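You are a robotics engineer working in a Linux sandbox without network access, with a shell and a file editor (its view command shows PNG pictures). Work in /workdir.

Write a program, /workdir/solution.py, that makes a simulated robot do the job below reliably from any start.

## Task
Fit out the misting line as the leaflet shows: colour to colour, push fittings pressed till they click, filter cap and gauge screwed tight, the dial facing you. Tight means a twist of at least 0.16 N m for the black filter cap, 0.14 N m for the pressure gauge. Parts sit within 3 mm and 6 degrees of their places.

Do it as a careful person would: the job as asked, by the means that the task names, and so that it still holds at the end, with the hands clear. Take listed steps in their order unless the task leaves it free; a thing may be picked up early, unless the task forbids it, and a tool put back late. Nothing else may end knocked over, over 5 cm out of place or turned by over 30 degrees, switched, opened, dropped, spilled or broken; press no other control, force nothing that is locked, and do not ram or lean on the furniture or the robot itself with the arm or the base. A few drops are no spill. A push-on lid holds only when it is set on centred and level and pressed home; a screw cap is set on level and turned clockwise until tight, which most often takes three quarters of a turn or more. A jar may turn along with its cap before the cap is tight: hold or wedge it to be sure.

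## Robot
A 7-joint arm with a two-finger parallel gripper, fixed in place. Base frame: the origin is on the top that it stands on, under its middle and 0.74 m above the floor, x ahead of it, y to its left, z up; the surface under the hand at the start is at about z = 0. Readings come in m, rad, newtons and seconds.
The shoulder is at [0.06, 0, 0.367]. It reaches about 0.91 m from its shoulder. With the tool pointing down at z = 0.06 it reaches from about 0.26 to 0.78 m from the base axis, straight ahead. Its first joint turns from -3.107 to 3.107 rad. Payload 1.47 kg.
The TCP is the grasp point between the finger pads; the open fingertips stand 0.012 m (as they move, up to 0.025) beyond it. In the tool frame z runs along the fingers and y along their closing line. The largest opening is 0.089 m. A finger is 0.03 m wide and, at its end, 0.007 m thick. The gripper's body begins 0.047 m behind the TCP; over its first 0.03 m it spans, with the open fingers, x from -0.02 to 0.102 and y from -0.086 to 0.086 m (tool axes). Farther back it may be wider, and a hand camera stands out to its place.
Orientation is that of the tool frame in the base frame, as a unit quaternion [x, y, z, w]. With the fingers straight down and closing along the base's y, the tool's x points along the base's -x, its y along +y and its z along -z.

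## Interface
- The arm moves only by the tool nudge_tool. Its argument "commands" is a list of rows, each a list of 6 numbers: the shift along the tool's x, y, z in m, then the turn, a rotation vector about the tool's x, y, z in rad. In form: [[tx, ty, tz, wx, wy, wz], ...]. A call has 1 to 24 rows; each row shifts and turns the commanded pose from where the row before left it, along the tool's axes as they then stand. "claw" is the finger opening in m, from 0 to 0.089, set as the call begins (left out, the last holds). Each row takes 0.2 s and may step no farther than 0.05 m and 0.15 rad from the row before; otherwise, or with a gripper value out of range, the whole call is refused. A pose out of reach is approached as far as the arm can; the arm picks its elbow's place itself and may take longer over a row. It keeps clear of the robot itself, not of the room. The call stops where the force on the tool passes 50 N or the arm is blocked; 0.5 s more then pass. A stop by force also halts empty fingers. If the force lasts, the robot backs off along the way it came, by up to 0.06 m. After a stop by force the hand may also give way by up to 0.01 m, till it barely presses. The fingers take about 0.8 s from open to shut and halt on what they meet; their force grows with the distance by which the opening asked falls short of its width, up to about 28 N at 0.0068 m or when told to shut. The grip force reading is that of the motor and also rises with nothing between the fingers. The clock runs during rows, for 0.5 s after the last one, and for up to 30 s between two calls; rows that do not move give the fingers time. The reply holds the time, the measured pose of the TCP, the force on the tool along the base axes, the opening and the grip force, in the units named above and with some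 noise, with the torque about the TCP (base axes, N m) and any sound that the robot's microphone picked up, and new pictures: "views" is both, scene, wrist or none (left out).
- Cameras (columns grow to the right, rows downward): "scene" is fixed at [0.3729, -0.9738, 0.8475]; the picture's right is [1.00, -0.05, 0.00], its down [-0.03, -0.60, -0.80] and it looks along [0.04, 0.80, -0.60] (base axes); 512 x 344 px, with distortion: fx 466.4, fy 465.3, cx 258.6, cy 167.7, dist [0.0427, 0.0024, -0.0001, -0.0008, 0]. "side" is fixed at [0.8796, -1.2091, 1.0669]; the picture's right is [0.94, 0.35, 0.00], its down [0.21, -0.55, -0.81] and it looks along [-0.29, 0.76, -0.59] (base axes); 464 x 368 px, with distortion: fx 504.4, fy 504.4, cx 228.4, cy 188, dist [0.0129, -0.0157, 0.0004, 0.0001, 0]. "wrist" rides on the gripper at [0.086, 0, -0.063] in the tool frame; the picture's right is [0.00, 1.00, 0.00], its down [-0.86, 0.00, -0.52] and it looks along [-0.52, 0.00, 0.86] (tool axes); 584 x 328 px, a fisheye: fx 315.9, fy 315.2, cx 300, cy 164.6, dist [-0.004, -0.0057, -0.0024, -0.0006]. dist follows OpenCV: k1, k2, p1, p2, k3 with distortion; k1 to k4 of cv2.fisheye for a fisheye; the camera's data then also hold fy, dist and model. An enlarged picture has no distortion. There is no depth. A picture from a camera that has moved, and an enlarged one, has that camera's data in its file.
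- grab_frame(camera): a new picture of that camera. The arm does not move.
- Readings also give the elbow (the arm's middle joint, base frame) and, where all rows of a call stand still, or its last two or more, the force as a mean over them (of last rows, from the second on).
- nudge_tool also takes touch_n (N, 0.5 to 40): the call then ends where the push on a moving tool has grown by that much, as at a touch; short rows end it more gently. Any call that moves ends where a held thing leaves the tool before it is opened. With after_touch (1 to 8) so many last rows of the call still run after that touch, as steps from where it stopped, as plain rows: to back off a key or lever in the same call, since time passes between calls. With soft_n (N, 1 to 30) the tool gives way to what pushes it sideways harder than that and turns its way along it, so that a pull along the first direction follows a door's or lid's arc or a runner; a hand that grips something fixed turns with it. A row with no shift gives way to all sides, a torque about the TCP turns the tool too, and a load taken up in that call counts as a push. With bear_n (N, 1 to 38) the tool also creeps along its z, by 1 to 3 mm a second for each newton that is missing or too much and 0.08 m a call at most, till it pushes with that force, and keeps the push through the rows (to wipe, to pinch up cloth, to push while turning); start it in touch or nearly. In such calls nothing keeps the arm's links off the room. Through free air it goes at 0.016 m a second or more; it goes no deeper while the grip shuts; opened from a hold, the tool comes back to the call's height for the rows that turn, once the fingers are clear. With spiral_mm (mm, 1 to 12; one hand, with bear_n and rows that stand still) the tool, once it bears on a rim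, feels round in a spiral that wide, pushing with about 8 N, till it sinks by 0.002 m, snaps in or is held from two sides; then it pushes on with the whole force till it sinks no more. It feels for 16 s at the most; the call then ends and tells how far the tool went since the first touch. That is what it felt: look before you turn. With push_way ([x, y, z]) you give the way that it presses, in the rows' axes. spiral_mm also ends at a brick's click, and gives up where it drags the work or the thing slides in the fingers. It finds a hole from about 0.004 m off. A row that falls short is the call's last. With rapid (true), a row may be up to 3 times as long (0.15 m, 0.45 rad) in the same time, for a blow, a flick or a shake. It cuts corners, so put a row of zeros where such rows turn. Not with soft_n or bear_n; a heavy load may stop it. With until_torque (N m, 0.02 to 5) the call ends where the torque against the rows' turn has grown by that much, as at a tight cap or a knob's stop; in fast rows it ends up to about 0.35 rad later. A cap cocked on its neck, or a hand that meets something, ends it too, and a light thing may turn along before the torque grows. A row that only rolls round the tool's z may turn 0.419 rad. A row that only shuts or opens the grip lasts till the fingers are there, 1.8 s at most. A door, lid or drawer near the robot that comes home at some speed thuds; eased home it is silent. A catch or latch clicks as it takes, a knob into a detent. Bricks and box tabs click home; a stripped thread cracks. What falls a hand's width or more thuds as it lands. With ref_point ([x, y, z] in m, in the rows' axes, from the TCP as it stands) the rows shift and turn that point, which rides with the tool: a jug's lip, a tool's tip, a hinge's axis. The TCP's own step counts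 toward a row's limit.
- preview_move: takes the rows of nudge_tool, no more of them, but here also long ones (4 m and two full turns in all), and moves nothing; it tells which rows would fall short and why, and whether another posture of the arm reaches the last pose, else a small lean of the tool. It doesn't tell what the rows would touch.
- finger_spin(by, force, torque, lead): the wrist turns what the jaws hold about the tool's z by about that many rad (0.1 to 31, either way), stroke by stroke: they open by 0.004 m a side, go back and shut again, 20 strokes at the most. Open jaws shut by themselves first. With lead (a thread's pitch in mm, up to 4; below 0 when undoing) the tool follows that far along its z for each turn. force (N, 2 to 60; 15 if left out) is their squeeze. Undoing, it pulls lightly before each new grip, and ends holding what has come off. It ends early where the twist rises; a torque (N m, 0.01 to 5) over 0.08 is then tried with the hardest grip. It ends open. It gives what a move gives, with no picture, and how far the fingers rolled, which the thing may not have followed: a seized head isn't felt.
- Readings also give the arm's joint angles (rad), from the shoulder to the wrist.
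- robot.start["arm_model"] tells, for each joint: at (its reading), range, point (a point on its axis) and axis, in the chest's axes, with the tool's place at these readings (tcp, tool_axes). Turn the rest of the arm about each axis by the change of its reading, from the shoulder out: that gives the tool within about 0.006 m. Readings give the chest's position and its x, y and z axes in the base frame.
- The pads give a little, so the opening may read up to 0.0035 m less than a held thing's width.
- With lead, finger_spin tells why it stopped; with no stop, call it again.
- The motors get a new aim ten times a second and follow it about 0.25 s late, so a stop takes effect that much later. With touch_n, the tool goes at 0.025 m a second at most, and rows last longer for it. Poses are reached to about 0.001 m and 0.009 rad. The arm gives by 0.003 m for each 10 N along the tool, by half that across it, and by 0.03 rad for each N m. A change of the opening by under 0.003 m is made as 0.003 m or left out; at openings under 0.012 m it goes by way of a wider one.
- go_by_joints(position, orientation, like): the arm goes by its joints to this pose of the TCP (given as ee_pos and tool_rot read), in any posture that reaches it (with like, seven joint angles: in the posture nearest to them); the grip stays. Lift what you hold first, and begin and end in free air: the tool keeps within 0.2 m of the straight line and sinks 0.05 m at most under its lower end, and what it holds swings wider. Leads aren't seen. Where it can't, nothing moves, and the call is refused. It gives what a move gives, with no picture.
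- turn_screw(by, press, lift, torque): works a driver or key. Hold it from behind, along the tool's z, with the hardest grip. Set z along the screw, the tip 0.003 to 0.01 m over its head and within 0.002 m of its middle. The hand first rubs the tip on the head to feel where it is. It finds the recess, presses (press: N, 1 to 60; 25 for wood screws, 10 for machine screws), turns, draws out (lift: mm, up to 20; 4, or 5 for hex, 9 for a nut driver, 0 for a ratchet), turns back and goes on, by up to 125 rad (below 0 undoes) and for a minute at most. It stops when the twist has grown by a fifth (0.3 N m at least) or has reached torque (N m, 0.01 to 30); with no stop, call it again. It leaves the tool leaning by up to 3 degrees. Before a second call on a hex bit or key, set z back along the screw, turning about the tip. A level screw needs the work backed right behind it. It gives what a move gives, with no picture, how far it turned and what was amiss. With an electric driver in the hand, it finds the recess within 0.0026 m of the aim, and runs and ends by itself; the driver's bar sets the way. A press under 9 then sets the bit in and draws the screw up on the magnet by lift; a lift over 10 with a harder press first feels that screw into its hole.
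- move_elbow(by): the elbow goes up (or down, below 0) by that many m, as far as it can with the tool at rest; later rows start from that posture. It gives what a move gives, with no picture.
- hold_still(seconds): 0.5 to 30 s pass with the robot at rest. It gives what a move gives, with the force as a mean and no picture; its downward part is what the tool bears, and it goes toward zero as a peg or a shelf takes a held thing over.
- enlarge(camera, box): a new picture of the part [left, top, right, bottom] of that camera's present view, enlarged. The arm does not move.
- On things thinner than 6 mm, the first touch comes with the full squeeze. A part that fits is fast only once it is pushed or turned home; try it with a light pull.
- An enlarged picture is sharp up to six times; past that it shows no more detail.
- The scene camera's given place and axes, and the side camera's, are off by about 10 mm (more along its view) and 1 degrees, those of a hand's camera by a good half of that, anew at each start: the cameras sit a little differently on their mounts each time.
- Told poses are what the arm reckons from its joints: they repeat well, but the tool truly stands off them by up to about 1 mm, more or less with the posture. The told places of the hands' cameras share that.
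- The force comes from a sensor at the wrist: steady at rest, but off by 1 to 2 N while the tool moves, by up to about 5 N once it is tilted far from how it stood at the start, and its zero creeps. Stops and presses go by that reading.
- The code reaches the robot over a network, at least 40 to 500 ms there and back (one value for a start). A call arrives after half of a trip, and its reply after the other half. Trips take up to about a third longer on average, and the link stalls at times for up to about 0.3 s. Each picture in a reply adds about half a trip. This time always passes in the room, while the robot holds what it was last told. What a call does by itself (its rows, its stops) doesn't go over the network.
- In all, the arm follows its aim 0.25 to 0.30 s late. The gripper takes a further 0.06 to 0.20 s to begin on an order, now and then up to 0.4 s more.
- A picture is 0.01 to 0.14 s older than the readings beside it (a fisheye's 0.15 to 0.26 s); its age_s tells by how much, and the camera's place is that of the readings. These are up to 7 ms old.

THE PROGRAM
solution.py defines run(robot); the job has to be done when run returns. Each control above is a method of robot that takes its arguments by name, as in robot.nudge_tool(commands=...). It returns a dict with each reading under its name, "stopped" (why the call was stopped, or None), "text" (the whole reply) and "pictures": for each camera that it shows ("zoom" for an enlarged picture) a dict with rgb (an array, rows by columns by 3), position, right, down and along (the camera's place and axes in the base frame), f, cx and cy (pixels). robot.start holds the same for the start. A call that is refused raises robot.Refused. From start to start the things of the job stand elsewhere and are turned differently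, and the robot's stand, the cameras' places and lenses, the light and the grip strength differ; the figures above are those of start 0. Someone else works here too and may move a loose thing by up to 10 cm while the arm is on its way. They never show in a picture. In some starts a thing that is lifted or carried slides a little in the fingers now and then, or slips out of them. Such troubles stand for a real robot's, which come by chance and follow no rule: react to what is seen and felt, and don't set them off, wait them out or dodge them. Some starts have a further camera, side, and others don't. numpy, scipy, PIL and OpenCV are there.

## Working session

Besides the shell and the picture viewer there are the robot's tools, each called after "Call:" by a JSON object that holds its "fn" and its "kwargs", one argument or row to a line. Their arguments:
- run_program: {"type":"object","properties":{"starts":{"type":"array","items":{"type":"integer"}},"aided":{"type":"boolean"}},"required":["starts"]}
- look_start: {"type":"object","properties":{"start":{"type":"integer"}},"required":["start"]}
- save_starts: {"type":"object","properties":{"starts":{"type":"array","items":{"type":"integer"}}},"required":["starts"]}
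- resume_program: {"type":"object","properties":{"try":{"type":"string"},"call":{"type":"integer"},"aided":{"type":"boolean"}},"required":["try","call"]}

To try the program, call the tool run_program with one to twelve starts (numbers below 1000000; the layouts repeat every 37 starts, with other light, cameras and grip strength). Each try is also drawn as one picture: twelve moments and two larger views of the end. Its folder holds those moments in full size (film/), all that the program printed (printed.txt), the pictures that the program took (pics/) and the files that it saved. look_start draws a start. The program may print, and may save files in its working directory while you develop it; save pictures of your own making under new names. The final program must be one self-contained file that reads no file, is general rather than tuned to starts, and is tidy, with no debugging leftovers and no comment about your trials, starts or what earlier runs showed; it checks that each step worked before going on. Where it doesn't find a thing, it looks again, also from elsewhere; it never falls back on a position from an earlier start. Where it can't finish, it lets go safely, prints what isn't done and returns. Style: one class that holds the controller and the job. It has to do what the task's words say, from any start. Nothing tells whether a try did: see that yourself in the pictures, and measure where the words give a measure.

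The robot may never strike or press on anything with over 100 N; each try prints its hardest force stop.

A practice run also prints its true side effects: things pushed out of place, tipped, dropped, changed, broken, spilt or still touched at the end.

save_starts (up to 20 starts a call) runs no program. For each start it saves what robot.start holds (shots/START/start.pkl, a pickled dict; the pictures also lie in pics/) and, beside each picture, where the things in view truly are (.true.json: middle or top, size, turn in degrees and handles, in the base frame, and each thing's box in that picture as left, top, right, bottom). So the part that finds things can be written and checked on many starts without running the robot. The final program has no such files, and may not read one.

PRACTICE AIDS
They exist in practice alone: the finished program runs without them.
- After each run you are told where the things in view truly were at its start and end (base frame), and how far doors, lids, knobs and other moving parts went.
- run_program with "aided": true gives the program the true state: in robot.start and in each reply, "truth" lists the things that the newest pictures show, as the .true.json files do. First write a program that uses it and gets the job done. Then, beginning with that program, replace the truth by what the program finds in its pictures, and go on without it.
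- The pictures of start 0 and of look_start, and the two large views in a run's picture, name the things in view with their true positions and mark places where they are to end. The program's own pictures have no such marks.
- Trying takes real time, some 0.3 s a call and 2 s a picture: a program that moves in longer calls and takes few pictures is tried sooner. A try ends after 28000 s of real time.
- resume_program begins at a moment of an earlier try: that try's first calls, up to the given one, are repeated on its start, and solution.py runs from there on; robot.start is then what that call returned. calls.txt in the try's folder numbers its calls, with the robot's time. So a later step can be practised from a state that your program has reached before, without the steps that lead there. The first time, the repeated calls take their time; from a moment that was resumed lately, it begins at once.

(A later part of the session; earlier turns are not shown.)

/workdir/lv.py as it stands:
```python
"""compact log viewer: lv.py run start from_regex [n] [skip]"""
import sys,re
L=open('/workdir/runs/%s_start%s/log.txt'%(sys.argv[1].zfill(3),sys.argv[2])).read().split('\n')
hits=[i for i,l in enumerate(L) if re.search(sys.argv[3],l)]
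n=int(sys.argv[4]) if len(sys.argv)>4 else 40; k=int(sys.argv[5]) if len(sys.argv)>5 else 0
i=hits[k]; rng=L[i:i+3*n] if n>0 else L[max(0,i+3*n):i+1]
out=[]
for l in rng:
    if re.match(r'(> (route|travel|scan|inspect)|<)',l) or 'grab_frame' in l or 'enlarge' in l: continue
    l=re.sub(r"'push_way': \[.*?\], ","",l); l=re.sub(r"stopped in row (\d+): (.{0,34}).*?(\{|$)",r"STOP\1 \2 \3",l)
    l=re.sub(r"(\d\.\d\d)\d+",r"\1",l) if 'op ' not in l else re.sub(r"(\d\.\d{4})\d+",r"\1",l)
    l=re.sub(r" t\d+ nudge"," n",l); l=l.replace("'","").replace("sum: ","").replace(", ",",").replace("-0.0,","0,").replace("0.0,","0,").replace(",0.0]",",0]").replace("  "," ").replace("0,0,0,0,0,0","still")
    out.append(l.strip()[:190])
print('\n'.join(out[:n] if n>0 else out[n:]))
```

```bash
cd /workdir && sed -n 346,700p src/g_fitter.py
```

```text
        return stances(name, grasps, poses, self.things(name), BENCH, self.joints, HOVER)

    def line_table(self, name, grasps):
        part = PARTS[name]
        return stances(name, grasps, spun(self.seat(name, part.rest)), self.things(name, part.base),
                       placed(SHAPES[part.base], self.places[part.base]), self.joints, part.travel + 0.02)

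    def layovers(self, name, onward):
        """Resting poses on a free spot of the bench, each with the cost of going on to the line from there."""
        points = carry(self.line, [(x, y, 0.01) for x in spaced(-0.1, 0.4, 0.03) for y in spaced(-0.17, 0.14, 0.03)])
        room = distance(self.things(name) + STAND, points, 0.13) - 0.2 * abs(np.linalg.norm(points, axis=1) - 0.5)
        rests = rest_poses(name, 0)
        rests = [frame for frame in rests if frame[2, 2] > 0.9 and frame[2, 3] < MM] + rests[::1 + len(rests) // 8]
        rests = [shift(points[room.argmax()] * [1, 1, 0]) @ frame for frame in rests]
        grasps, poses = grasps_of(name), []
        for rest in rests:
            cost, _ = cheapest(grasps, self.bench_table(name, grasps, twins(name, rest)), onward, patience=10)
            if np.isfinite(cost):
                poses += [(frame, cost + extra) for frame, extra in twins(name, rest)]
        return poses

    def fetch(self, name):
        """Pick a part up, by way of a layover if it can't go straight to its place."""
        grasps = grasps_of(name)
        if name == "gauge":
            self.examine(name)
        source, target = self.bench_table(name, grasps, twins(name, self.places[name])), self.line_table(name, grasps)
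        cost, g = cheapest(grasps, source, target)
        if cost > 6:
            poses = self.layovers(name, target)
            detour, h = cheapest(grasps, source, self.bench_table(name, grasps, poses)) if poses else (np.inf, None)
            if detour - 3 < cost:
                self.pick(name, grasps[h], source, h)
                return self.put_down(poses)
        if g is None:
            raise RuntimeError(f"no way to take hold of the {name}")
        self.pick(name, grasps[g], source, g)

    def pick(self, name, grasp, table, g):
        """Take a part with a planned grasp and lift it."""
        p = table.best(g)[1]
        relative = inverse(self.places[name]) @ table.frames[g, p]
        before, self.last_seen = self.places[name], centre_of(name, self.places[name])
        self.claw(grasp.opening)
        self.travel(shift(0, 0, HOVER) @ table.frames[g, p], table.joints[g, p])
        self.scan()
        if name in self.places and not self.measure(name):
            del self.places[name]
        if name not in self.places or (abs(twist(inverse(before) @ self.places[name])) > [0.01] * 3 + [0.2] * 3).any():
            raise RuntimeError("it is not where it was")
        frame = self.places[name] @ relative
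        if hand_gaps(frame[None], grasp.opening, self.things(name))[0] < 0:
            raise RuntimeError(f"there is no room round the {name}")
        self.settle(shift(0, 0, 0.03) @ frame, MM, touch_n=6)
        self.settle(frame, 0.5 * MM, touch_n=6)
        self.claw(0)
        del self.places[name]
        if abs(self.opening - grasp.width) > 4 * MM:
            self.claw(grasp.opening)
            raise RuntimeError(f"the grip on the {name} failed")
        self.held = SimpleNamespace(name=name, frame=inverse(relative), width=self.opening, opening=grasp.opening,
                                    misses=0)
        if self.rise(0.03, touch_n=15):
            raise RuntimeError(f"the {name} is caught")
        self.inspect()

    def inspect(self):
        """Measure how the held part sits in the fingers."""
        held = self.held
        view = self.zoom(centre_of(held.name, self.tool @ held.frame), length_of(held.name) / 2 + 0.012)
        pinch = (finger_tip(held.width) - 8 * MM) * UP
        for swings, radius in (([0], 3 * MM), (np.arange(-1.5, 1.6, 0.12), 0.015)):
            if view:
                fit = best_fit(SHAPES[held.name], [view.tool @ about(pinch, a * NORTH) @ held.frame for a in swings],
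                               view, view.hand, radius, [2 * MM, 0.5 * MM, 2 * MM, 0.02, 0.08, 0.02], view.tool)
                if fit.merit > 0.5:
                    held.frame = like(held.name, inverse(view.tool) @ fit.frame, held.frame)
                    return

    def grasp(self):
        held = self.held
        return SimpleNamespace(frame=inverse(held.frame), width=held.width, opening=held.opening, family=0)

    def bring(self, table, hover):
        """Carry the held part to above the best pose of a table. Returns that pose, or None if there is none."""
        p = table.best(0)[1]
        if p is not None:
            self.travel(shift(0, 0, hover) @ table.frames[0, p], table.joints[0, p])
            return table.frames[0, p] @ self.held.frame

    def let_go(self):
        held, self.held = self.held, None
        self.places[held.name] = self.tool @ held.frame
        self.claw(held.opening)
        self.rise(0.04, touch_n=8)

    def put_down(self, poses):
        """Set the held part down gently in the best of poses."""
        goal = self.bring(self.bench_table(self.held.name, [self.grasp()], poses), HOVER)
        if goal is None:
            raise RuntimeError(f"no place to put the {self.held.name} down")
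        self.inspect()
        self.settle(shift(0, 0, 3 * MM) @ goal @ inverse(self.held.frame), MM, touch_n=5)
        for _ in range(3):
            if self.rise(-1.5 * MM, touch_n=2):
                break
        self.let_go()

    def sight_base(self, name):
        """Where the middle of the top of the part's base is, measured from close by."""
        base = PARTS[name].base
        shape, frame, others = SHAPES[base], self.places[base], self.things(base)
        points, spot = carry(frame, hull_points(shape)), top_of(base, frame)
        points = points[points[:, 2] > spot[2] - 0.012][::4]
        options, home = [], self.tool
        for offset in [np.zeros(3)] + [0.025 * heading(angle) for angle in spaced(0, 2 * np.pi, 0.8)]:
            tool = shift(offset) @ home
            lens, load = self.lens_at(tool), placed(SHAPES[name], tool @ self.held.frame)
            screens = others + load + placed(hand_shape(round(self.held.width / MM)), tool)[:-2]
            shown = in_sight(points, lens.frame[:3, 3], screens) & framed(lens, project(lens, points), 10)
            joints, miss = moved_joints(self.joints, tool[None])
            if not offset.any() or (miss[0] < 1e-3 and self.gaps(joints, self.things())[0] > 6 * MM):
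                options.append((shown.mean() - 6 * np.linalg.norm(offset), tool))
        for _, tool in sorted(options, key=lambda option: -option[0])[:3]:
            self.settle(tool, 3 * MM)
            view = self.zoom(spot, shape[0].half[0] + 0.012)
            if view:
                load = placed(SHAPES[name], view.tool @ self.held.frame)
                fit = best_fit(shape, [frame], view, others + load + view.hand, 4 * MM, LEVEL)
                if fit.merit > 0.5:
                    return top_of(base, fit.frame)
        return spot

    def present(self, name):
        """Hold the part true just over its base. Returns False if the grip doesn't allow that."""
        part = PARTS[name]
        goal = self.bring(self.line_table(name, [self.grasp()]), part.travel - part.rest + 0.02)
        if goal is None:
            return False
        top = self.sight_base(name)
        entry = pose(goal[:3, :3], np.r_[top[:2], self.seat(name, part.travel)[2, 3]])
        for height in (0.008, 0.002):
            self.inspect()
            self.settle(shift(0, 0, height) @ entry @ inverse(self.held.frame), point=self.held.frame[:3, 3], touch_n=5)
        return True

    # ------------------------------------------------------------ fitting

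    def proud(self, name):
        """How far a part, held or standing on its base, is above its seat."""
        frame = self.tool @ self.held.frame if self.held else self.places[name]
        return frame[2, 3] - self.seat(name)[2, 3]

    def push(self, most, depth):
        """Push straight down, giving way sideways, until a click, a force of most or that depth; then ease off."""
        self.nudge([STILL] * 2)
        zero, clicks, deepest, free = self.wrench[:3], self.clicks, self.tool[2, 3] - depth, 3
        for _ in range(60):
            force = self.wrench[:3] - zero
            if force[2] > most or self.clicks > clicks or self.tool[2, 3] < deepest + MM:
                break
            free = free + 1 if np.linalg.norm(force) < 1.2 else 0
            if free > 3:
                self.rise(deepest - self.tool[2, 3], touch_n=2)
                free = 0
            else:
                self.step(np.r_[0.1 * force[:2], -1])
        height = self.tool[2, 3]
        self.step((self.wrench[:3] - zero) * [0.15, 0.15, 0.28])
        return height

    def step(self, millimetres):
        """Shift the hand's aim along the base axes, and wait for a steady force."""
        self.nudge([np.r_[MM * millimetres @ self.tool[:3, :3], 0, 0, 0], STILL, STILL])

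    def set_in(self, name):
        """Start the held part on its base and let go of it. After two misses it is put down for a new grip."""
        part, held = PARTS[name], self.held
        held.misses += 1
        if held.misses > 2 or not self.present(name):
            return self.put_down(self.layovers(name, self.line_table(name, grasps_of(name))))
        self.clicks = 0
        self.push(7, self.proud(name) + 3 * MM)
        if self.proud(name) > part.rest + 2.5 * MM:
            self.nudge([STILL] * 3, bear_n=9, spiral_mm=2, push_way=floats(-self.tool[2, :3]))
        if not -2 * MM < self.proud(name) < part.rest + 2.5 * MM:
            self.rise(part.travel + 0.015)
            raise RuntimeError("it doesn't go in")
        self.let_go()
        self.places[name] = aimed(UP, self.places[name][:3, 0], np.r_[self.places[part.base][:2, 3], self.places[name][2, 3]])
        self.fitted.append(name)

    def over(self, name, height, x_axis):
        """The pose of the hand pointing down along a part's axis, at a height over its seat."""
        return aimed(-UP, x_axis, np.r_[self.places[PARTS[name].base][:2, 3], self.seat(name, height)[2, 3]])

    def turning_range(self, name, joints):
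        """The span of the last joint, about its angle in joints, over which the open hand turns freely round a part."""
        rows, things = np.tile(joints, (59, 1)), self.things(name, PARTS[name].base)
        rows[:, 6] = angles = np.linspace(-2.9, 2.9, 59)
        frames = tool_frames(rows)
        blocked = angles[(hand_gaps(frames, WIDE, STAND + POST) < 0.008) | (hand_gaps(frames, WIDE, things, 2 * MM) < 0)
                         | (arm_gaps(rows, things) < 0.01)]
        below, above = blocked[blocked < joints[6]], blocked[blocked >= joints[6]]
        return np.array([below.max(initial=-3) + 0.1, above.min(initial=3) - 0.1])

    def hover(self, name, height, opening, angles):
        """Bring the hand over a part on its base, turned to the best of angles; an open hand needs room to turn."""
        frames = np.array([self.over(name, height, heading(angle)) for angle in angles])
        things = self.things(name, PARTS[name].base)
        joints, cost = postures(frames, things, self.joints)
        gaps = hand_gaps(frames, opening, things + STAND, 0.03)
        cost += np.where(gaps > 0, 3 * ramp(gaps, 0.03, 0), np.inf)
        for k in np.flatnonzero(np.isfinite(cost)) if opening else ():
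            cost[k] += 4 * ramp(np.ptp(self.turning_range(name, joints[k])), 3.5, 1.5) ** 2
        if np.isinf(cost.min()):
            raise RuntimeError("the hand can't get over it")
        self.travel(shift(0, 0, 0.04) @ frames[cost.argmin()], joints[cost.argmin()])
        self.claw(opening)
        self.settle(frames[cost.argmin()], touch_n=6)

    def press(self, name, most):
        """Press on a part with the shut fingertips, and note how high it stands then."""
        home, gap = length_of(name) + finger_tip(0), max(self.proud(name), 0) + 4 * MM
        self.hover(name, home + gap, 0, spaced(0, 2 * np.pi, 0.4))
        proud = self.push(most, gap + 6 * MM) - self.seat(name, home)[2, 3]
        self.places[name] = shift(0, 0, proud - self.proud(name)) @ self.places[name]
        self.rise(0.02)
        if proud < -4 * MM:
            self.give_up(name)

    def give_up(self, name):
        self.fitted.remove(name)
        self.last_seen = self.places.pop(name)[:3, 3]
        raise RuntimeError("it has come off its base")

    def grip_height(self, name):
        return np.clip(self.proud(name), 0, PARTS[name].rest) + middle_of(name)[2] + 0.015

    def grip(self, name):
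        """Shut the fingers on the cap or the gauge from above. Returns the twist that is read with no load."""
        self.settle(self.over(name, self.grip_height(name), self.tool[:3, 0]), touch_n=6)
        idle = self.wrench[5]
        self.claw(0)
        if self.opening < 0.014:
            self.give_up(name)
        return idle

    def regrip(self, name, limit):
        """Open the fingers, turn back by quarter turns towards a limit of the last joint, and grip again."""
        quarters = int((limit - self.joints[6]) / (np.pi / 2))
        if not quarters:
            raise RuntimeError("the hand has no room to turn")
        self.claw(WIDE)
        self.nudge([[0, 0, 0, 0, 0, np.sign(quarters) * np.pi / 8]] * 4 * abs(quarters) + [STILL])
        return self.grip(name)

    def roll(self, name, angle, lead, **options):
        """Turn the gripped part slowly, clockwise from above if the angle is positive, and sink by lead each turn."""
        count, before = int(abs(angle) / 0.1) + 1, self.tool
        row = np.array([0, 0, lead / (2 * np.pi), 0, 0, 1])
        stopped = self.nudge([row * angle / count] * count + [STILL] * 2, **options)
        turned = wrap(bearing(before[:3, 0]) - bearing(self.tool[:3, 0]))
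        self.places[name] = self.places[name] @ screw(-row * turned)
        return stopped

    def askew(self):
        """By how much the gauge has to turn clockwise for its dial to face the front."""
        return wrap(bearing(self.places["gauge"][:3, 0]) - bearing(self.line[:3, 1]))

    def face_dial(self):
        """The gauge comes tight as it stood when its thread caught, so lift it, turn it to the front and set it in."""
        for _ in range(8):
            span = self.turning_range("gauge", self.joints)
            error = wrap(bearing(self.tool[:3, 0]) - bearing(self.places["gauge"][:3, 0]))
            self.places["gauge"] = self.places["gauge"] @ turn(wrap(4 * error) / 4 * UP)
            if self.rise(5 * MM, touch_n=8):
                self.roll("gauge", -0.3, 0, until_torque=0.2)
                continue
            self.roll("gauge", np.clip(self.askew(), *np.clip(span - self.joints[6], -2, 2)), 0)
            self.push(4, 0.012)
            if abs(self.askew()) < 0.02:
                return
            if min(self.joints[6] - span[0], span[1] - self.joints[6]) < 0.1:
                self.regrip("gauge", span[int(self.askew() < 0)])
        raise RuntimeError("the dial can't be turned to the front")

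    def screw_in(self, name):
        """Screw a started part in, stroke by stroke, and tighten it in small steps."""
        angles = bearing(self.places[name][:3, 0]) + np.arange(0, 6.2, np.pi / (2 if name == "gauge" else 6))
        self.hover(name, self.grip_height(name), WIDE, angles)
        try:
            idle, torque, careful, snug = self.grip(name), 0, 0, 0
            if name == "gauge":
                self.face_dial()
            low, high = self.turning_range(name, self.joints)
            while self.proud(name) > -3 * PARTS[name].lead:
                if high - self.joints[6] < 0.1 or self.short:
                    idle = self.regrip(name, low)
                    low, high = self.turning_range(name, self.joints)
                if careful > 0:
                    stopped = self.roll(name, 0.04 if torque < 0.2 else 0.015, PARTS[name].lead)
                else:
                    stopped = self.roll(name, min(high - self.joints[6], 2), PARTS[name].lead, until_torque=0.1)
                torque = self.wrench[5] - idle
                careful, snug = 4 if stopped or torque > 0.06 else careful - 1, snug + (torque > 0.2)
                if torque > TIGHT or snug > 25:
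                    return
            raise RuntimeError("it doesn't come tight")
        finally:
            self.claw(WIDE)
            self.rise(0.04)

    def fasten(self, name):
        """Make a started part fast, and feel that it is home."""
        if PARTS[name].lead:
            self.screw_in(name)
        clicks = not PARTS[name].lead and name != "screen"
        self.press(name, 44 if clicks and not self.clicks else 6)
        if self.proud(name) > 2.2 * MM or (clicks and not self.clicks):
            raise RuntimeError("it isn't home")

    def fit(self, name):
        """Take a part from wherever it is to its place, trying again after mishaps. Returns whether it is fast."""
        self.last_seen = None
        mishaps = 0
        for _ in range(24):
            try:
                if name in self.fitted:
                    self.fasten(name)
                    return True
                if self.held:
                    self.set_in(name)
                elif name in self.places:
                    self.fetch(name)
                else:
                    self.search([name], self.last_seen)
            except RuntimeError as mishap:
                print(f"{name}: {mishap}")
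                mishaps += 1
                if mishaps > 5:
                    break
        return False
```

Call:
{"fn": "run_program", "kwargs": {
  "starts": [0,1,2,3],
  "aided": true
}}

```text
start 0: the program ran to its end; ended at 1630 s after 1063 calls; force stops 0; side effects: mist blue nozzle is still touched; picture: runs/024_start0/film.png
truly, at the start (base frame, m): filter screen middle [0.322, 0.163, 0.033], turned -127.0 degrees; black filter cap middle [0.311, 0.347, 0.016], turned 86.0 degrees; pressure gauge middle [0.331, 0.011, 0.021], turned -148.0 degrees; red tap knob middle [0.452, 0.231, 0.013], turned -164.0 degrees; white bung middle [0.333, 0.232, 0.013], turned 130.0 degrees; blue riser middle [0.443, 0.13, 0.046], turned -43.0 degrees; yellow riser middle [0.48, 0.096, 0.056], turned -43.0 degrees; green riser middle [0.407, 0.164, 0.066], turned -43.0 degrees; blue check valve middle [0.429, -0.239, 0.013], turned 124.0 degrees; yellow check valve middle [0.625, -0.143, 0.013], turned -10.0 degrees; green check valve middle [0.545, -0.236, 0.013], turned -113.0 degrees; blue mist nozzle middle [0.591, -0.06, 0.009], turned -174.0 degrees; yellow mist nozzle middle [0.71, 0.003, 0.009], turned 9.0 degrees; green mist nozzle middle [0.661, -0.053, 0.009], turned 119.0 degrees; riser holder middle [0.473, 0.103, 0.011], turned -43.0 degrees; misting leaflet middle [0.612, 0.272, 0.133], turned -45.0 degrees
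truly, at the end (base frame, m): filter screen middle [0.26, 0.14, 0.055], turned -126.0 degrees; black filter cap middle [0.26, 0.14, 0.079], turned 161.0 degrees; pressure gauge middle [0.352, 0.048, 0.089], turned -45.0 degrees; red tap knob middle [0.306, 0.094, 0.071], turned 75.0 degrees; white bung middle [0.511, -0.111, 0.067], turned 56.0 degrees; blue riser middle [0.398, 0.002, 0.09], turned -57.0 degrees; yellow riser middle [0.437, -0.037, 0.1], turned -58.0 degrees; green riser middle [0.476, -0.076, 0.11], turned -87.0 degrees; blue check valve middle [0.398, 0.002, 0.135], turned 135.0 degrees; yellow check valve middle [0.437, -0.037, 0.155], turned -136.0 degrees; green check valve middle [0.476, -0.076, 0.175], turned -16.0 degrees; blue mist nozzle middle [0.4, -0.001, 0.188], turned 102.0 degrees; yellow mist nozzle middle [0.71, 0.003, 0.009], turned 9.0 degrees; green mist nozzle middle [0.661, -0.053, 0.009], turned 119.0 degrees; riser holder middle [0.473, 0.103, 0.011], turned -43.0 degrees; misting leaflet middle [0.612, 0.272, 0.133], turned -45.0 degrees
missing [] line -44.8
blue nozzle: it doesn't go in
blue nozzle: it doesn't go in
blue nozzle: it doesn't go in
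blue nozzle: it doesn't go in
blue nozzle: no place to put the blue nozzle down
blue nozzle: no place to put the blue nozzle down
FAILED blue nozzle
real 1509 robot 1364 calls 1061

start 1: the program ran to its end; ended at 427 s after 241 calls; force stops 2, the hardest at 50 N; side effects: none; picture: runs/024_start1/film.png
truly, at the start (base frame, m): filter screen middle [0.158, 0.383, 0.033], turned 122.0 degrees; black filter cap middle [0.228, 0.312, 0.016], turned -36.0 degrees; pressure gauge middle [0.566, 0.022, 0.01], turned -149.0 degrees; red tap knob middle [0.301, 0.418, 0.013], turned 114.0 degrees; white bung middle [0.195, 0.107, 0.013], turned -63.0 degrees; blue riser middle [0.384, 0.2, 0.046], turned -45.0 degrees; yellow riser middle [0.419, 0.165, 0.056], turned -45.0 degrees; green riser middle [0.349, 0.235, 0.066], turned -45.0 degrees; blue check valve middle [0.248, -0.035, 0.013], turned 119.0 degrees; yellow check valve middle [0.528, 0.154, 0.013], turned -164.0 degrees; green check valve middle [0.308, -0.137, 0.013], turned -123.0 degrees; blue mist nozzle middle [0.52, 0.05, 0.009], turned 74.0 degrees; yellow mist nozzle middle [0.414, 0.071, 0.009], turned -100.0 degrees; green mist nozzle middle [0.507, -0.051, 0.009], turned -102.0 degrees; riser holder middle [0.412, 0.172, 0.011], turned -45.0 degrees; misting leaflet middle [0.582, 0.298, 0.133], turned -45.0 degrees
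truly, at the end (base frame, m): filter screen middle [0.189, 0.21, 0.055], turned 137.0 degrees; black filter cap middle [0.19, 0.211, 0.087], turned 144.0 degrees; pressure gauge middle [0.566, 0.022, 0.01], turned -149.0 degrees; red tap knob middle [0.301, 0.418, 0.013], turned 114.0 degrees; white bung middle [0.195, 0.107, 0.013], turned -63.0 degrees; blue riser middle [0.384, 0.2, 0.046], turned -45.0 degrees; yellow riser middle [0.419, 0.165, 0.056], turned -45.0 degrees; green riser middle [0.349, 0.235, 0.066], turned -45.0 degrees; blue check valve middle [0.248, -0.035, 0.013], turned 119.0 degrees; yellow check valve middle [0.528, 0.154, 0.013], turned -164.0 degrees; green check valve middle [0.308, -0.137, 0.013], turned -123.0 degrees; blue mist nozzle middle [0.52, 0.05, 0.009], turned 74.0 degrees; yellow mist nozzle middle [0.414, 0.071, 0.009], turned -100.0 degrees; green mist nozzle middle [0.507, -0.051, 0.009], turned -102.0 degrees; bung holder middle [0.069, 0.281, 0.01], turned -45.0 degrees; riser holder middle [0.412, 0.172, 0.011], turned -45.0 degrees
missing [] line -45.4
cap: the hand has no room to turn
cap: the hand has no room to turn
cap: the hand has no room to turn
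cap: the hand has no room to turn
cap: the hand has no room to turn
cap: the hand has no room to turn
FAILED cap
real 363 robot 287 calls 241

start 2: the program ran to its end; ended at 15 s after 13 calls; force stops 0; side effects: none; picture: runs/024_start2/film.png
truly, at the start (base frame, m): filter screen middle [0.288, 0.173, 0.033], turned 47.0 degrees; black filter cap middle [0.139, -0.161, 0.016], turned 76.0 degrees; pressure gauge middle [0.143, -0.5, 0.01], turned -137.0 degrees; red tap knob middle [0.422, 0.06, 0.013], turned -6.0 degrees; white bung middle [0.325, 0.064, 0.013], turned -180.0 degrees; blue riser middle [0.342, -0.15, 0.046], turned -94.0 degrees; yellow riser middle [0.339, -0.2, 0.056], turned -94.0 degrees; green riser middle [0.346, -0.1, 0.066], turned -94.0 degrees; blue check valve middle [0.111, -0.44, 0.013], turned -16.0 degrees; yellow check valve middle [0.434, -0.524, 0.013], turned 16.0 degrees; green check valve middle [0.431, -0.257, 0.013], turned -41.0 degrees; blue mist nozzle middle [0.282, -0.44, 0.009], turned -147.0 degrees; yellow mist nozzle middle [0.337, -0.348, 0.009], turned 108.0 degrees; green mist nozzle middle [0.214, -0.428, 0.009], turned 154.0 degrees; misting leaflet middle [0.582, -0.15, 0.133], turned -90.0 degrees; riser holder middle [0.339, -0.19, 0.011], turned -94.0 degrees
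truly, at the end (base frame, m): filter screen middle [0.288, 0.173, 0.033], turned 47.0 degrees; black filter cap middle [0.139, -0.161, 0.016], turned 76.0 degrees; pressure gauge middle [0.143, -0.5, 0.01], turned -137.0 degrees; red tap knob middle [0.422, 0.06, 0.013], turned -6.0 degrees; white bung middle [0.325, 0.064, 0.013], turned -180.0 degrees; blue riser middle [0.342, -0.15, 0.046], turned -94.0 degrees; yellow riser middle [0.339, -0.2, 0.056], turned -94.0 degrees; green riser middle [0.346, -0.1, 0.066], turned -94.0 degrees; blue check valve middle [0.111, -0.44, 0.013], turned -16.0 degrees; yellow check valve middle [0.434, -0.524, 0.013], turned 16.0 degrees; green check valve middle [0.431, -0.257, 0.013], turned -41.0 degrees; blue mist nozzle middle [0.282, -0.44, 0.009], turned -147.0 degrees; yellow mist nozzle middle [0.337, -0.348, 0.009], turned 108.0 degrees; green mist nozzle middle [0.214, -0.428, 0.009], turned 154.0 degrees; misting leaflet middle [0.582, -0.15, 0.133], turned -90.0 degrees; riser holder middle [0.339, -0.19, 0.011], turned -94.0 degrees
min()])
    ~~~~~~~~~~~^^^^^^^^^^^^^^^^^^^^^^^^^^^^^^^^^^^^^^^^^^^^^^
  File "/workdir/devrun.py", line 50, in g
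    try: return f(s,*a,**k)
                ~^^^^^^^^^^
  File "/workdir/core.py", line 1183, in travel
    path = self.route(self.joints, last, detour)
  File "/workdir/devrun.py", line 50, in g
    try: return f(s,*a,**k)
                ~^^^^^^^^^^
  File "/workdir/core.py", line 1174, in route
    raise RuntimeError("no free way for the arm")
RuntimeError: no free way for the arm

real 13 robot 10 calls 13

start 3: the program ran to its end; ended at 1955 s after 1106 calls; force stops 0; side effects: mist blue nozzle is still touched; picture: runs/024_start3/film.png
truly, at the start (base frame, m): filter screen middle [0.43, 0.07, 0.033], turned -124.0 degrees; black filter cap middle [0.165, -0.177, 0.016], turned 97.0 degrees; pressure gauge middle [0.493, -0.198, 0.01], turned -128.0 degrees; red tap knob middle [0.399, 0.005, 0.013], turned 8.0 degrees; white bung middle [0.495, -0.028, 0.013], turned 35.0 degrees; blue riser middle [0.384, -0.138, 0.046], turned -84.0 degrees; yellow riser middle [0.389, -0.188, 0.056], turned -84.0 degrees; green riser middle [0.379, -0.089, 0.066], turned -84.0 degrees; blue check valve middle [0.565, -0.411, 0.013], turned -117.0 degrees; yellow check valve middle [0.469, -0.469, 0.013], turned -169.0 degrees; green check valve middle [0.436, -0.406, 0.013], turned -114.0 degrees; blue mist nozzle middle [0.352, -0.443, 0.009], turned 165.0 degrees; yellow mist nozzle middle [0.187, -0.445, 0.009], turned -124.0 degrees; green mist nozzle middle [0.136, -0.3, 0.009], turned 133.0 degrees; misting leaflet middle [0.632, -0.15, 0.133], turned -90.0 degrees; riser holder middle [0.388, -0.178, 0.011], turned -84.0 degrees
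truly, at the end (base frame, m): filter screen middle [0.283, 0.016, 0.055], turned 144.0 degrees; black filter cap middle [0.283, 0.015, 0.079], turned -109.0 degrees; pressure gauge middle [0.283, -0.115, 0.089], turned -90.0 degrees; red tap knob middle [0.283, -0.05, 0.071], turned 99.0 degrees; white bung middle [0.283, -0.34, 0.067], turned -24.0 degrees; blue riser middle [0.283, -0.18, 0.09], turned -97.0 degrees; yellow riser middle [0.283, -0.235, 0.1], turned -97.0 degrees; green riser middle [0.283, -0.29, 0.11], turned -115.0 degrees; blue check valve middle [0.283, -0.18, 0.135], turned -164.0 degrees; yellow check valve middle [0.283, -0.235, 0.155], turned -2.0 degrees; green check valve middle [0.283, -0.29, 0.175], turned -46.0 degrees; blue mist nozzle middle [0.283, -0.18, 0.187], turned 55.0 degrees; yellow mist nozzle middle [0.187, -0.445, 0.009], turned -124.0 degrees; green mist nozzle middle [0.136, -0.3, 0.009], turned 133.0 degrees; riser holder middle [0.389, -0.178, 0.011], turned -84.0 degrees; misting leaflet middle [0.632, -0.15, 0.133], turned -90.0 degrees
missing [] line -90.2
blue nozzle: it doesn't go in
blue nozzle: it doesn't go in
blue nozzle: it doesn't go in
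blue nozzle: it doesn't go in
blue nozzle: it doesn't go in
blue nozzle: it doesn't go in
FAILED blue nozzle
real 1783 robot 1674 calls 1103
```

```bash
cd /workdir && python3 lv.py 24 3 'CHECKPOINT blue nozzle' 110; grep -h RESULT runs/024_start0/log.txt runs/024_start3/log.txt; grep -h CHECKPOINT runs/024_start3/log.txt
```

```text
CHECKPOINT blue nozzle 883
> fit blue nozzle
> fetch blue nozzle
> pick blue nozzle
#884 n {claw: 0.032,[still]} [ 280.2 -286.6 230.7] F [0.13,-1.11,-0.52] [0.18,0.02,-0.01] op 0.0319
#885 n {[0.1,0.1,-20,0,0,0]} [ 280.3 -286.6 251.3] F [0,-0.9,-0.5] [0.14,-0.02,0] op 0.0319
#886 t1546 go_by {q: [-0.827,0.068,-0.126,2.262,-0.01,0.808,-0.328],dq: 0.11} [ 319.4 -369.2 229.5] F [0.1,-1.0,-0.5] [0.15,0.01,-0.01] op 0.0319
#887 t1548 go_by {q: [-0.993,0.398,0,1.976,0.003,0.766,-0.737],dq: 0.03} [ 350.9 -445.1 177.7] F [0,-1.2,-0.7] [0.17,-0.01,0] op 0.0319
#888 n {[-0.5,-0.7,99.7,-0.3,-0.3,1.7]} [ 351.1 -443.1  78.6] F [0,-1.1,-0.3] [0.17,-0.01,0] op 0.0319
fit blue nozzle m0.87 p0.73 s0.97 [ 366.2 -447.9  9. ] [-0.96 0.25 -0.00]
#891 n {touch_n: 6,[-0.3,0.9,20.6,-0.5,-3.3,-5.5]} [ 350.8 -444.5  58. ] F [-0.1,-1.2,-0.3] [0.18,-0.03,0.01] op 0.0319
#892 n {touch_n: 6,[-0.3,-0.6,30,1.7,-1.6,-3.6]} [ 350.5 -443.9  28.6] F [-0.2,-1.2,-0.4] [0.18,-0.04,0.01] op 0.0319
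#893 n {touch_n: 6,[0.1,0,0.3,-3.7,3.1,4.4]} [ 350.3 -443.7  27.6] F [0.1,-1.1,-0.3] [0.16,0,0] op 0.0319
#894 n {touch_n: 6,[0.2,0,-0.2,1.5,-3.6,-3.6]} [ 350.4 -443.9  27.6] F [0.2,-0.9,-0.3] [0.14,0.03,0.01] op 0.0319
#895 n {claw: 0,[still]} [ 350.4 -443.8  27.6] F [0.14,-1.03,-0.16] [0.15,0.02,0] op 0.0179
#896 n {touch_n: 15,[-0.1,-0.1,-30,0,0,0]} [ 350.1 -443.5  58.1] F [0.1,-1.0,-0.6] [0.15,-0.01,0] op 0.0179
fit blue nozzle m0.79 p0.59 s0.94 [ 366. -448.2  39.3] [-0.96 0.25 0.00]
> set_in blue nozzle
> present blue nozzle
#898 n {[-0.3,-0.4,-120,0,0,0]} [ 350.2 -442.9 178.2] F [0,-1.1,-0.3] [0.16,-0.02,0] op 0.0179
#899 t1566 go_by {q: [-0.75,0.283,0.047,1.995,-0.209,1.257,-0.686],dq: 0.03} [ 354.1 -305.2 215.9] F [-0.4,-1.0,-2.4] [0.16,0.06,-0.09] op 0.0179
#900 t1568 go_by {q: [-0.456,0.168,0.037,2.016,-0.421,1.733,-0.637],dq: 0.01} [ 309.6 -225.5 301.6] F [-0.1,-0.5,-4.2] [0,0.43,-0.1] op 0.0179
#901 t1570 go_by {q: [0.059,0.429,0.003,2.241,-0.778,1.92,-0.328],dq: 0.0} [ 295.5 -166.5 269.5] F [1.0,-1.3,-5.4] [-0.54,0.55,-0.25] op 0.0179
#902 n {[80.1,0.6,-0.2,1.4,0.1,-4.4]} [ 296.1 -166.4 189.7] F [1.1,-1.3,-5.2] [-0.52,0.53,-0.25] op 0.0179
> sight_base blue nozzle
#903 n {[still]} [ 296.1 -166.4 189.6] F [1.1,-1.4,-5.24] [-0.53,0.54,-0.25] op 0.0179
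fit blue valve m0.00 p0.00 s0.00 [ 283. -180.2 116. ] [0. 0. 1.]
#905 n {[-0.2,9.4,-23.2,-1.3,-0.5,1.3]} [ 319.8 -156.5 189.5] F [1.1,-1.3,-5.2] [-0.52,0.54,-0.26] op 0.0179
fit blue valve m0.00 p0.00 s0.00 [ 283. -180.2 116. ] [0. 0. 1.]
#907 n {[0.1,-19.3,0.8,-1.3,-0.5,1.3]} [ 305.1 -143.8 190.2] F [1.2,-1.2,-5.3] [-0.53,0.54,-0.26] op 0.0179
fit blue valve m0.00 p0.00 s0.00 [ 283. -180.2 116. ] [0. 0. 1.]
fit blue nozzle m0.73 p0.48 s0.90 [ 292.3 -157.5 173.7] [0.00 0.00 1.  ]
#910 n {touch_n: 5,[12.8,9.5,22.6,3.2,2.5,-1.7]} [ 295.5 -165.8 176.6] F [1.3,-1.3,-5.3] [-0.53,0.54,-0.27] op 0.0179
#911 n {touch_n: 5,[-0.4,0.4,0.2,2.7,3.8,-1.2]} [ 296.4 -166.4 178. ] F [1.2,-1.1,-5.4] [-0.53,0.55,-0.24] op 0.0179
#912 n {touch_n: 5,[0.4,-0.3,0.2,-6.2,-5.8,7.1]} [ 295.5 -167.1 176.5] F [1.1,-1.1,-5.4] [-0.54,0.55,-0.22] op 0.0179
#913 n {touch_n: 5,[-0.5,-0.1,-0.3,4.0,3.2,0.1]} [ 295.9 -166.1 177.4] F [0.9,-1.4,-5.2] [-0.51,0.53,-0.25] op 0.0179
fit blue nozzle m0.74 p0.50 s0.90 [ 282.7 -179.3 161. ] [0.00 0.00 1.  ]
#915 n {touch_n: 5,[6.0,0.2,0.4,-6.2,1.4,-2.3]} [ 294.8 -166.8 171.6] F [1.0,-0.9,-5.0] [-0.5,0.5,-0.2] op 0.0179
#916 n {touch_n: 5,[0.2,0.3,-0.5,2.7,-4.9,-1.8]} [ 295.8 -166.  171.4] F [1.1,-1.3,-5.2] [-0.52,0.52,-0.25] op 0.0179
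> push 7 0.01
#917 n {[still]} [ 295.8 -166.  171.4] F [1.05,-1.39,-5.13] [-0.51,0.51,-0.25] op 0.0179
#918 n {touch_n: 2,[14.1,0.1,0,0,0,0]} [ 296.3 -167.  168.6] F [1.3,-1.4,-2.7] [-0.56,0.57,-0.28] op 0.0179 STOP1 the force on the tool changed by a
#919 n {[1.still]} [ 296.3 -166.9 168.6] F [1.29,-1.45,-2.61] [-0.56,0.57,-0.29] op 0.0179
#920 n {[1.still]} [ 296.1 -167.  168.1] F [1.18,-0.99,0.47] [-0.59,0.6,-0.27] op 0.0179
#921 n {[1.still]} [ 295.9 -166.8 168. ] F [2.1,-1.69,2.01] [-0.63,0.59,-0.24] op 0.0179
#922 n {[-2.0,0.1,-0.1,0,0,0]} [ 296. -166.9 168.3] F [1.19,-1.42,-2.71] [-0.53,0.53,-0.25] op 0.0179
#923 n {bear_n: 9,spiral_mm: 2,[still]} [ 296.2 -167.8 166.7] F [2.91,-2.42,2.64] [-0.59,0.61,-0.3] op 0.0179 {the tool went since the first touch: [0.0001,-0.0005,-0.001]}
#924 n {[-24.0,-0.3,0.2,0,0,0]} [ 295.2 -168.2 188. ] F [1.1,-1.2,-5.1] [-0.51,0.53,-0.25] op 0.0179
! set_in it doesnt go in
> set_in blue nozzle
> present blue nozzle
#925 n {[-80,-1.1,0.8,0,0,0]} [ 294.8 -168.3 269.3] F [1.1,-1.3,-5.4] [-0.53,0.55,-0.25] op 0.0179
#926 t1618 go_by {q: [0.086,0.429,-0.024,2.241,-0.775,1.913,-0.342],dq: 0.03} [ 296.4 -166.9 269.8] F [1.2,-1.3,-5.2] [-0.51,0.53,-0.27] op 0.0179
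#927 n {[80.4,0.1,0.2,2.7,1.9,4.1]} [ 296.2 -166.1 188.9] F [1.1,-1.4,-5.1] [-0.51,0.53,-0.27] op 0.0179
> sight_base blue nozzle
#928 n {[still]} [ 296.1 -166.1 189.2] F [1.07,-1.32,-5.16] [-0.53,0.54,-0.27] op 0.0179
fit blue valve m0.00 p0.00 s0.00 [ 283. -180.2 116. ] [0. 0. 1.]
#930 n {[0.3,9.6,-23.2,0,0,0]} [ 319.4 -157.  189.1] F [0.8,-1.4,-5.3] [-0.54,0.55,-0.24] op 0.0179
fit blue valve m0.00 p0.00 s0.00 [ 283. -180.2 116. ] [0. 0. 1.]
#932 n {[0.2,-19.5,-0.2,-2.4,0.5,-1.3]} [ 305.3 -143.  189.1] F [1.3,-1.4,-5.2] [-0.52,0.52,-0.28] op 0.0179
fit blue valve m0.00 p0.00 s0.00 [ 283. -180.2 116. ] [0. 0. 1.]
fit blue nozzle m0.73 p0.49 s0.91 [ 292.6 -157.  172.9] [-0.00 0.00 1.  ]
#935 n {touch_n: 5,[11.8,10,23.3,-1.8,1.3,-6.7]} [ 295.7 -166.2 176.9] F [1.2,-1.2,-5.0] [-0.49,0.52,-0.25] op 0.0179
#936 n {touch_n: 5,[-0.2,0.1,0,1.4,-6.9,2.1]} [ 296. -166.1 176.8] F [1.0,-1.1,-5.1] [-0.5,0.52,-0.22] op 0.0179
#937 n {touch_n: 5,[-0.3,0.1,0.2,1.4,2.0,2.7]} [ 295.9 -166.1 176.8] F [1.0,-1.1,-5.1] [-0.51,0.53,-0.23] op 0.0179
#938 n {touch_n: 5,[-0.3,0.1,0.2,1.4,2.0,2.7]} [ 296.7 -167.  177.7] F [1.0,-1.2,-5.3] [-0.53,0.55,-0.24] op 0.0179
fit blue nozzle m0.73 p0.50 s0.90 [ 283.6 -180.3 161.4] [-0.00 0.00 1.  ]
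#940 n {touch_n: 5,[6.4,-1.0,0.3,0.8,1.6,-6.6]} [ 294.8 -166.7 170.9] F [1.2,-1.1,-5.2] [-0.52,0.54,-0.25] op 0.0179
#941 n {touch_n: 5,[-0.2,0.3,-0.4,1.4,2.3,2.8]} [ 295.7 -166.  171.3] F [1.0,-1.3,-5.0] [-0.49,0.52,-0.24] op 0.0179
#942 n {touch_n: 5,[0.1,0.1,0.1,-8.1,-8.0,1.7]} [ 295.5 -165.9 171.1] F [1.0,-1.3,-4.9] [-0.49,0.5,-0.25] op 0.0179
#943 n {touch_n: 5,[-0.1,0.3,0.1,1.4,2.3,2.8]} [ 295.5 -165.9 171.1] F [1.2,-1.1,-5.0] [-0.49,0.51,-0.25] op 0.0179
> push 7 0.01
#944 n {[still]} [ 295.5 -165.9 171.1] F [1.1,-1.15,-5.01] [-0.51,0.52,-0.23] op 0.0179
#945 n {touch_n: 2,[13.8,0,0,0,0,0]} [ 295.9 -166.7 168.7] F [1.1,-1.4,-2.9] [-0.56,0.57,-0.23] op 0.0179 STOP1 the force on the tool changed by a
#946 n {[1.still]} [ 295.9 -166.7 168.4] F [0.97,-1.33,-1.87] [-0.55,0.58,-0.22] op 0.0179
#947 n {[1.still]} [ 296. -167.  167.9] F [1.16,-1.19,0.83] [-0.61,0.61,-0.24] op 0.0179
#948 n {[1.still]} [ 296.1 -167.2 167.7] F [1.28,-0.99,1.81] [-0.59,0.6,-0.24] op 0.0179
#949 n {[1.still]} [ 296. -166.8 167. ] F [1.9,-1.53,4.14] [-0.62,0.61,-0.24] op 0.0179
#950 n {[-2.6,0.1,0,0,0,0]} [ 296.1 -166.8 167.4] F [1.26,-1.57,-2.47] [-0.56,0.56,-0.23] op 0.0179
#951 n {bear_n: 9,spiral_mm: 2,[still]} [ 296.5 -167.1 166.7] F [2.65,-2.31,2.66] [-0.61,0.63,-0.23] op 0.0179 {the tool went since the first touch: [0.0005,-0.0004,-0.0007]}
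#952 n {[-24.0,-0.1,0.2,0,0,0]} [ 295.8 -167.3 188.7] F [1.1,-1.2,-5.1] [-0.51,0.52,-0.25] op 0.0179
! set_in it doesnt go in
> set_in blue nozzle
> layovers blue nozzle
> put_down
#953 n {[-80,0,-0.1,0,0,0]} [ 296.3 -167.6 268.8] F [1.0,-1.2,-5.3] [-0.53,0.53,-0.24] op 0.0179
#954 t1674 go_by {q: [-0.241,0.099,-0.002,2.053,-0.508,2.032,-0.415],dq: 0.02} [ 275.9 -181.1 366.9] F [0.4,-1.3,-4.9] [-0.08,0.63,-0.23] op 0.0179
#955 t1676 go_by {q: [-0.649,0.229,-0.044,1.74,-0.218,1.695,-0.14],dq: 0.04} [ 339.2 -302.9 333.3] F [-0.4,-1.0,-2.7] [0.18,0.12,-0.12] op 0.0179
#956 t1677 go_by {q: [-0.883,0.365,-0.007,1.777,-0.11,1.26,-0.005],dq: 0.0} [ 352.9 -399.2 245.7] F [-0.3,-1.0,-1.5] [0.17,-0.02,-0.06] op 0.0179
#957 t1679 go_by {q: [-1.056,0.508,-0.037,1.799,0.026,0.833,0.105],dq: 0.03} [ 324.2 -505.3 177.9] F [0,-1.0,-0.5] [0.15,0,0] op 0.0179
#958 n {[-0.1,0.7,100.2,-1.1,0,4.1]} [ 323.4 -505.9  77.8] F [-0.2,-1.2,-0.3] [0.18,-0.04,0.01] op 0.0179
fit blue nozzle m0.79 p0.60 s0.91 [ 328.3 -521.6  59.3] [-0.33 0.94 0.00]
#960 n {touch_n: 5,[-0.3,-0.2,47.2,-1.6,1.9,-4.3]} [ 322.9 -505.5  30.1] F [-0.1,-1.2,-0.2] [0.18,-0.03,0] op 0.0179
#961 n {touch_n: 2,[0,0,1.5,0,0,0]} [ 322.9 -505.9  29.2] F [0,-1.3,-0.1] [0.2,-0.01,0] op 0.0179
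#962 n {touch_n: 2,[0,0,1.5,0,0,0]} [ 323.1 -505.9  28.2] F [-0.1,-1.4,-0.2] [0.2,-0.02,0.01] op 0.0179
#963 n {touch_n: 2,[0,0,1.5,0,0,0]} [ 323.1 -506.  27.5] F [0,-1.5,0.1] [0.2,-0.02,0.01] op 0.0179 STOP2 the force on the tool changed by a
#964 n {claw: 0.032,[still]} [ 323.1 -506.  27.4] F [-0.01,-1.39,-0.19] [0.22,0,0] op 0.0319
#965 n {touch_n: 8,[0.2,0.2,-40,0,0,0]} [ 322.6 -505.8  67.6] F [-0.1,-1.2,-0.4] [0.18,-0.02,0.01] op 0.0319
> fetch blue nozzle
> pick blue nozzle
#966 n {claw: 0.032,[still]} [ 322.7 -505.9  67.5] F [-0.04,-1.33,-0.34] [0.21,-0.01,0] op 0.0319
#967 n {[0.7,0.7,-120,0,0,0]} [ 322.5 -505.4 187.3] F [-0.3,-1.4,-0.5] [0.21,-0.05,0] op 0.0319
#968 t1698 go_by {q: [-1.066,0.508,-0.026,1.801,0.01,0.827,0.133],dq: 0.02} [ 324. -506.8 178.2] F [-0.1,-1.1,0.1] [0.15,-0.04,0.01] op 0.0319
#969 n {[-1.1,1.0,100.3,5.4,-0.7,-0.9]} [ 322.1 -506.7  78. ] F [-0.1,-1.5,-0.2] [0.22,-0.02,0.01] op 0.0319
fit blue nozzle m0.91 p0.85 s0.94 [ 329.9 -521.2  9. ] [-0.33 0.94 -0.00]
#972 n {touch_n: 6,[0.1,-2.4,20,-3.5,-2.2,-3.1]} [ 323.9 -505.7  57.6] F [-0.3,-1.4,-0.2] [0.19,-0.05,0.01] op 0.0319
#973 n {touch_n: 6,[0.4,-0.3,29.6,-3.5,-2.2,-2.0]} [ 324.9 -506.4  28.2] F [-0.1,-1.5,-0.1] [0.21,-0.03,0.01] op 0.0319
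#974 n {touch_n: 6,[-0.2,0.1,0.1,-1.7,3.9,6.9]} [ 324.9 -506.  28.2] F [-0.2,-1.1,-0.3] [0.17,-0.05,0] op 0.0319
#975 n {claw: 0,[still]} [ 324.9 -506.  28.2] F [-0.16,-1.43,-0.34] [0.23,-0.03,0] op 0.0175
#976 n {touch_n: 15,[0.3,0.1,-30,0,0,0]} [ 324.7 -505.6  58.2] F [-0.1,-1.4,-0.4] [0.2,-0.03,0] op 0.0175
RESULT screen True -0.0005866568922912596
RESULT cap True -0.0001866568922912759
RESULT gauge True -0.0006866568922912764
RESULT knob True 0.000713343107708736
RESULT bung True -0.0005866568922912596
RESULT blue riser True -0.0005866568922912596
RESULT yellow riser True -0.0002866568922912649
RESULT green riser True -0.0005866568922912874
RESULT blue valve True -0.0003866568922912539
RESULT yellow valve True -0.0003866568922912539
RESULT green valve True -0.0005866568922912874
RESULT blue nozzle False False
RESULT screen True 0.0005249948318151176
RESULT cap True 0.0006249948318151066
RESULT gauge True -7.500516818489955e-05
RESULT knob True 0.0007249948318150956
RESULT bung True 2.4994831815089436e-05
RESULT blue riser True 2.499483181511719e-05
RESULT yellow riser True 2.499483181511719e-05
RESULT green riser True 0.00022499483181509516
RESULT blue valve True 0.00022499483181509516
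RESULT yellow valve True 0.00012499483181507842
RESULT green valve True 0.00012499483181510618
RESULT blue nozzle False False
CHECKPOINT screen 75
CHECKPOINT cap 153
CHECKPOINT gauge 259
CHECKPOINT knob 402
CHECKPOINT bung 460
CHECKPOINT blue riser 519
CHECKPOINT yellow riser 574
CHECKPOINT green riser 629
CHECKPOINT blue valve 683
CHECKPOINT yellow valve 749
CHECKPOINT green valve 818
CHECKPOINT blue nozzle 883
```

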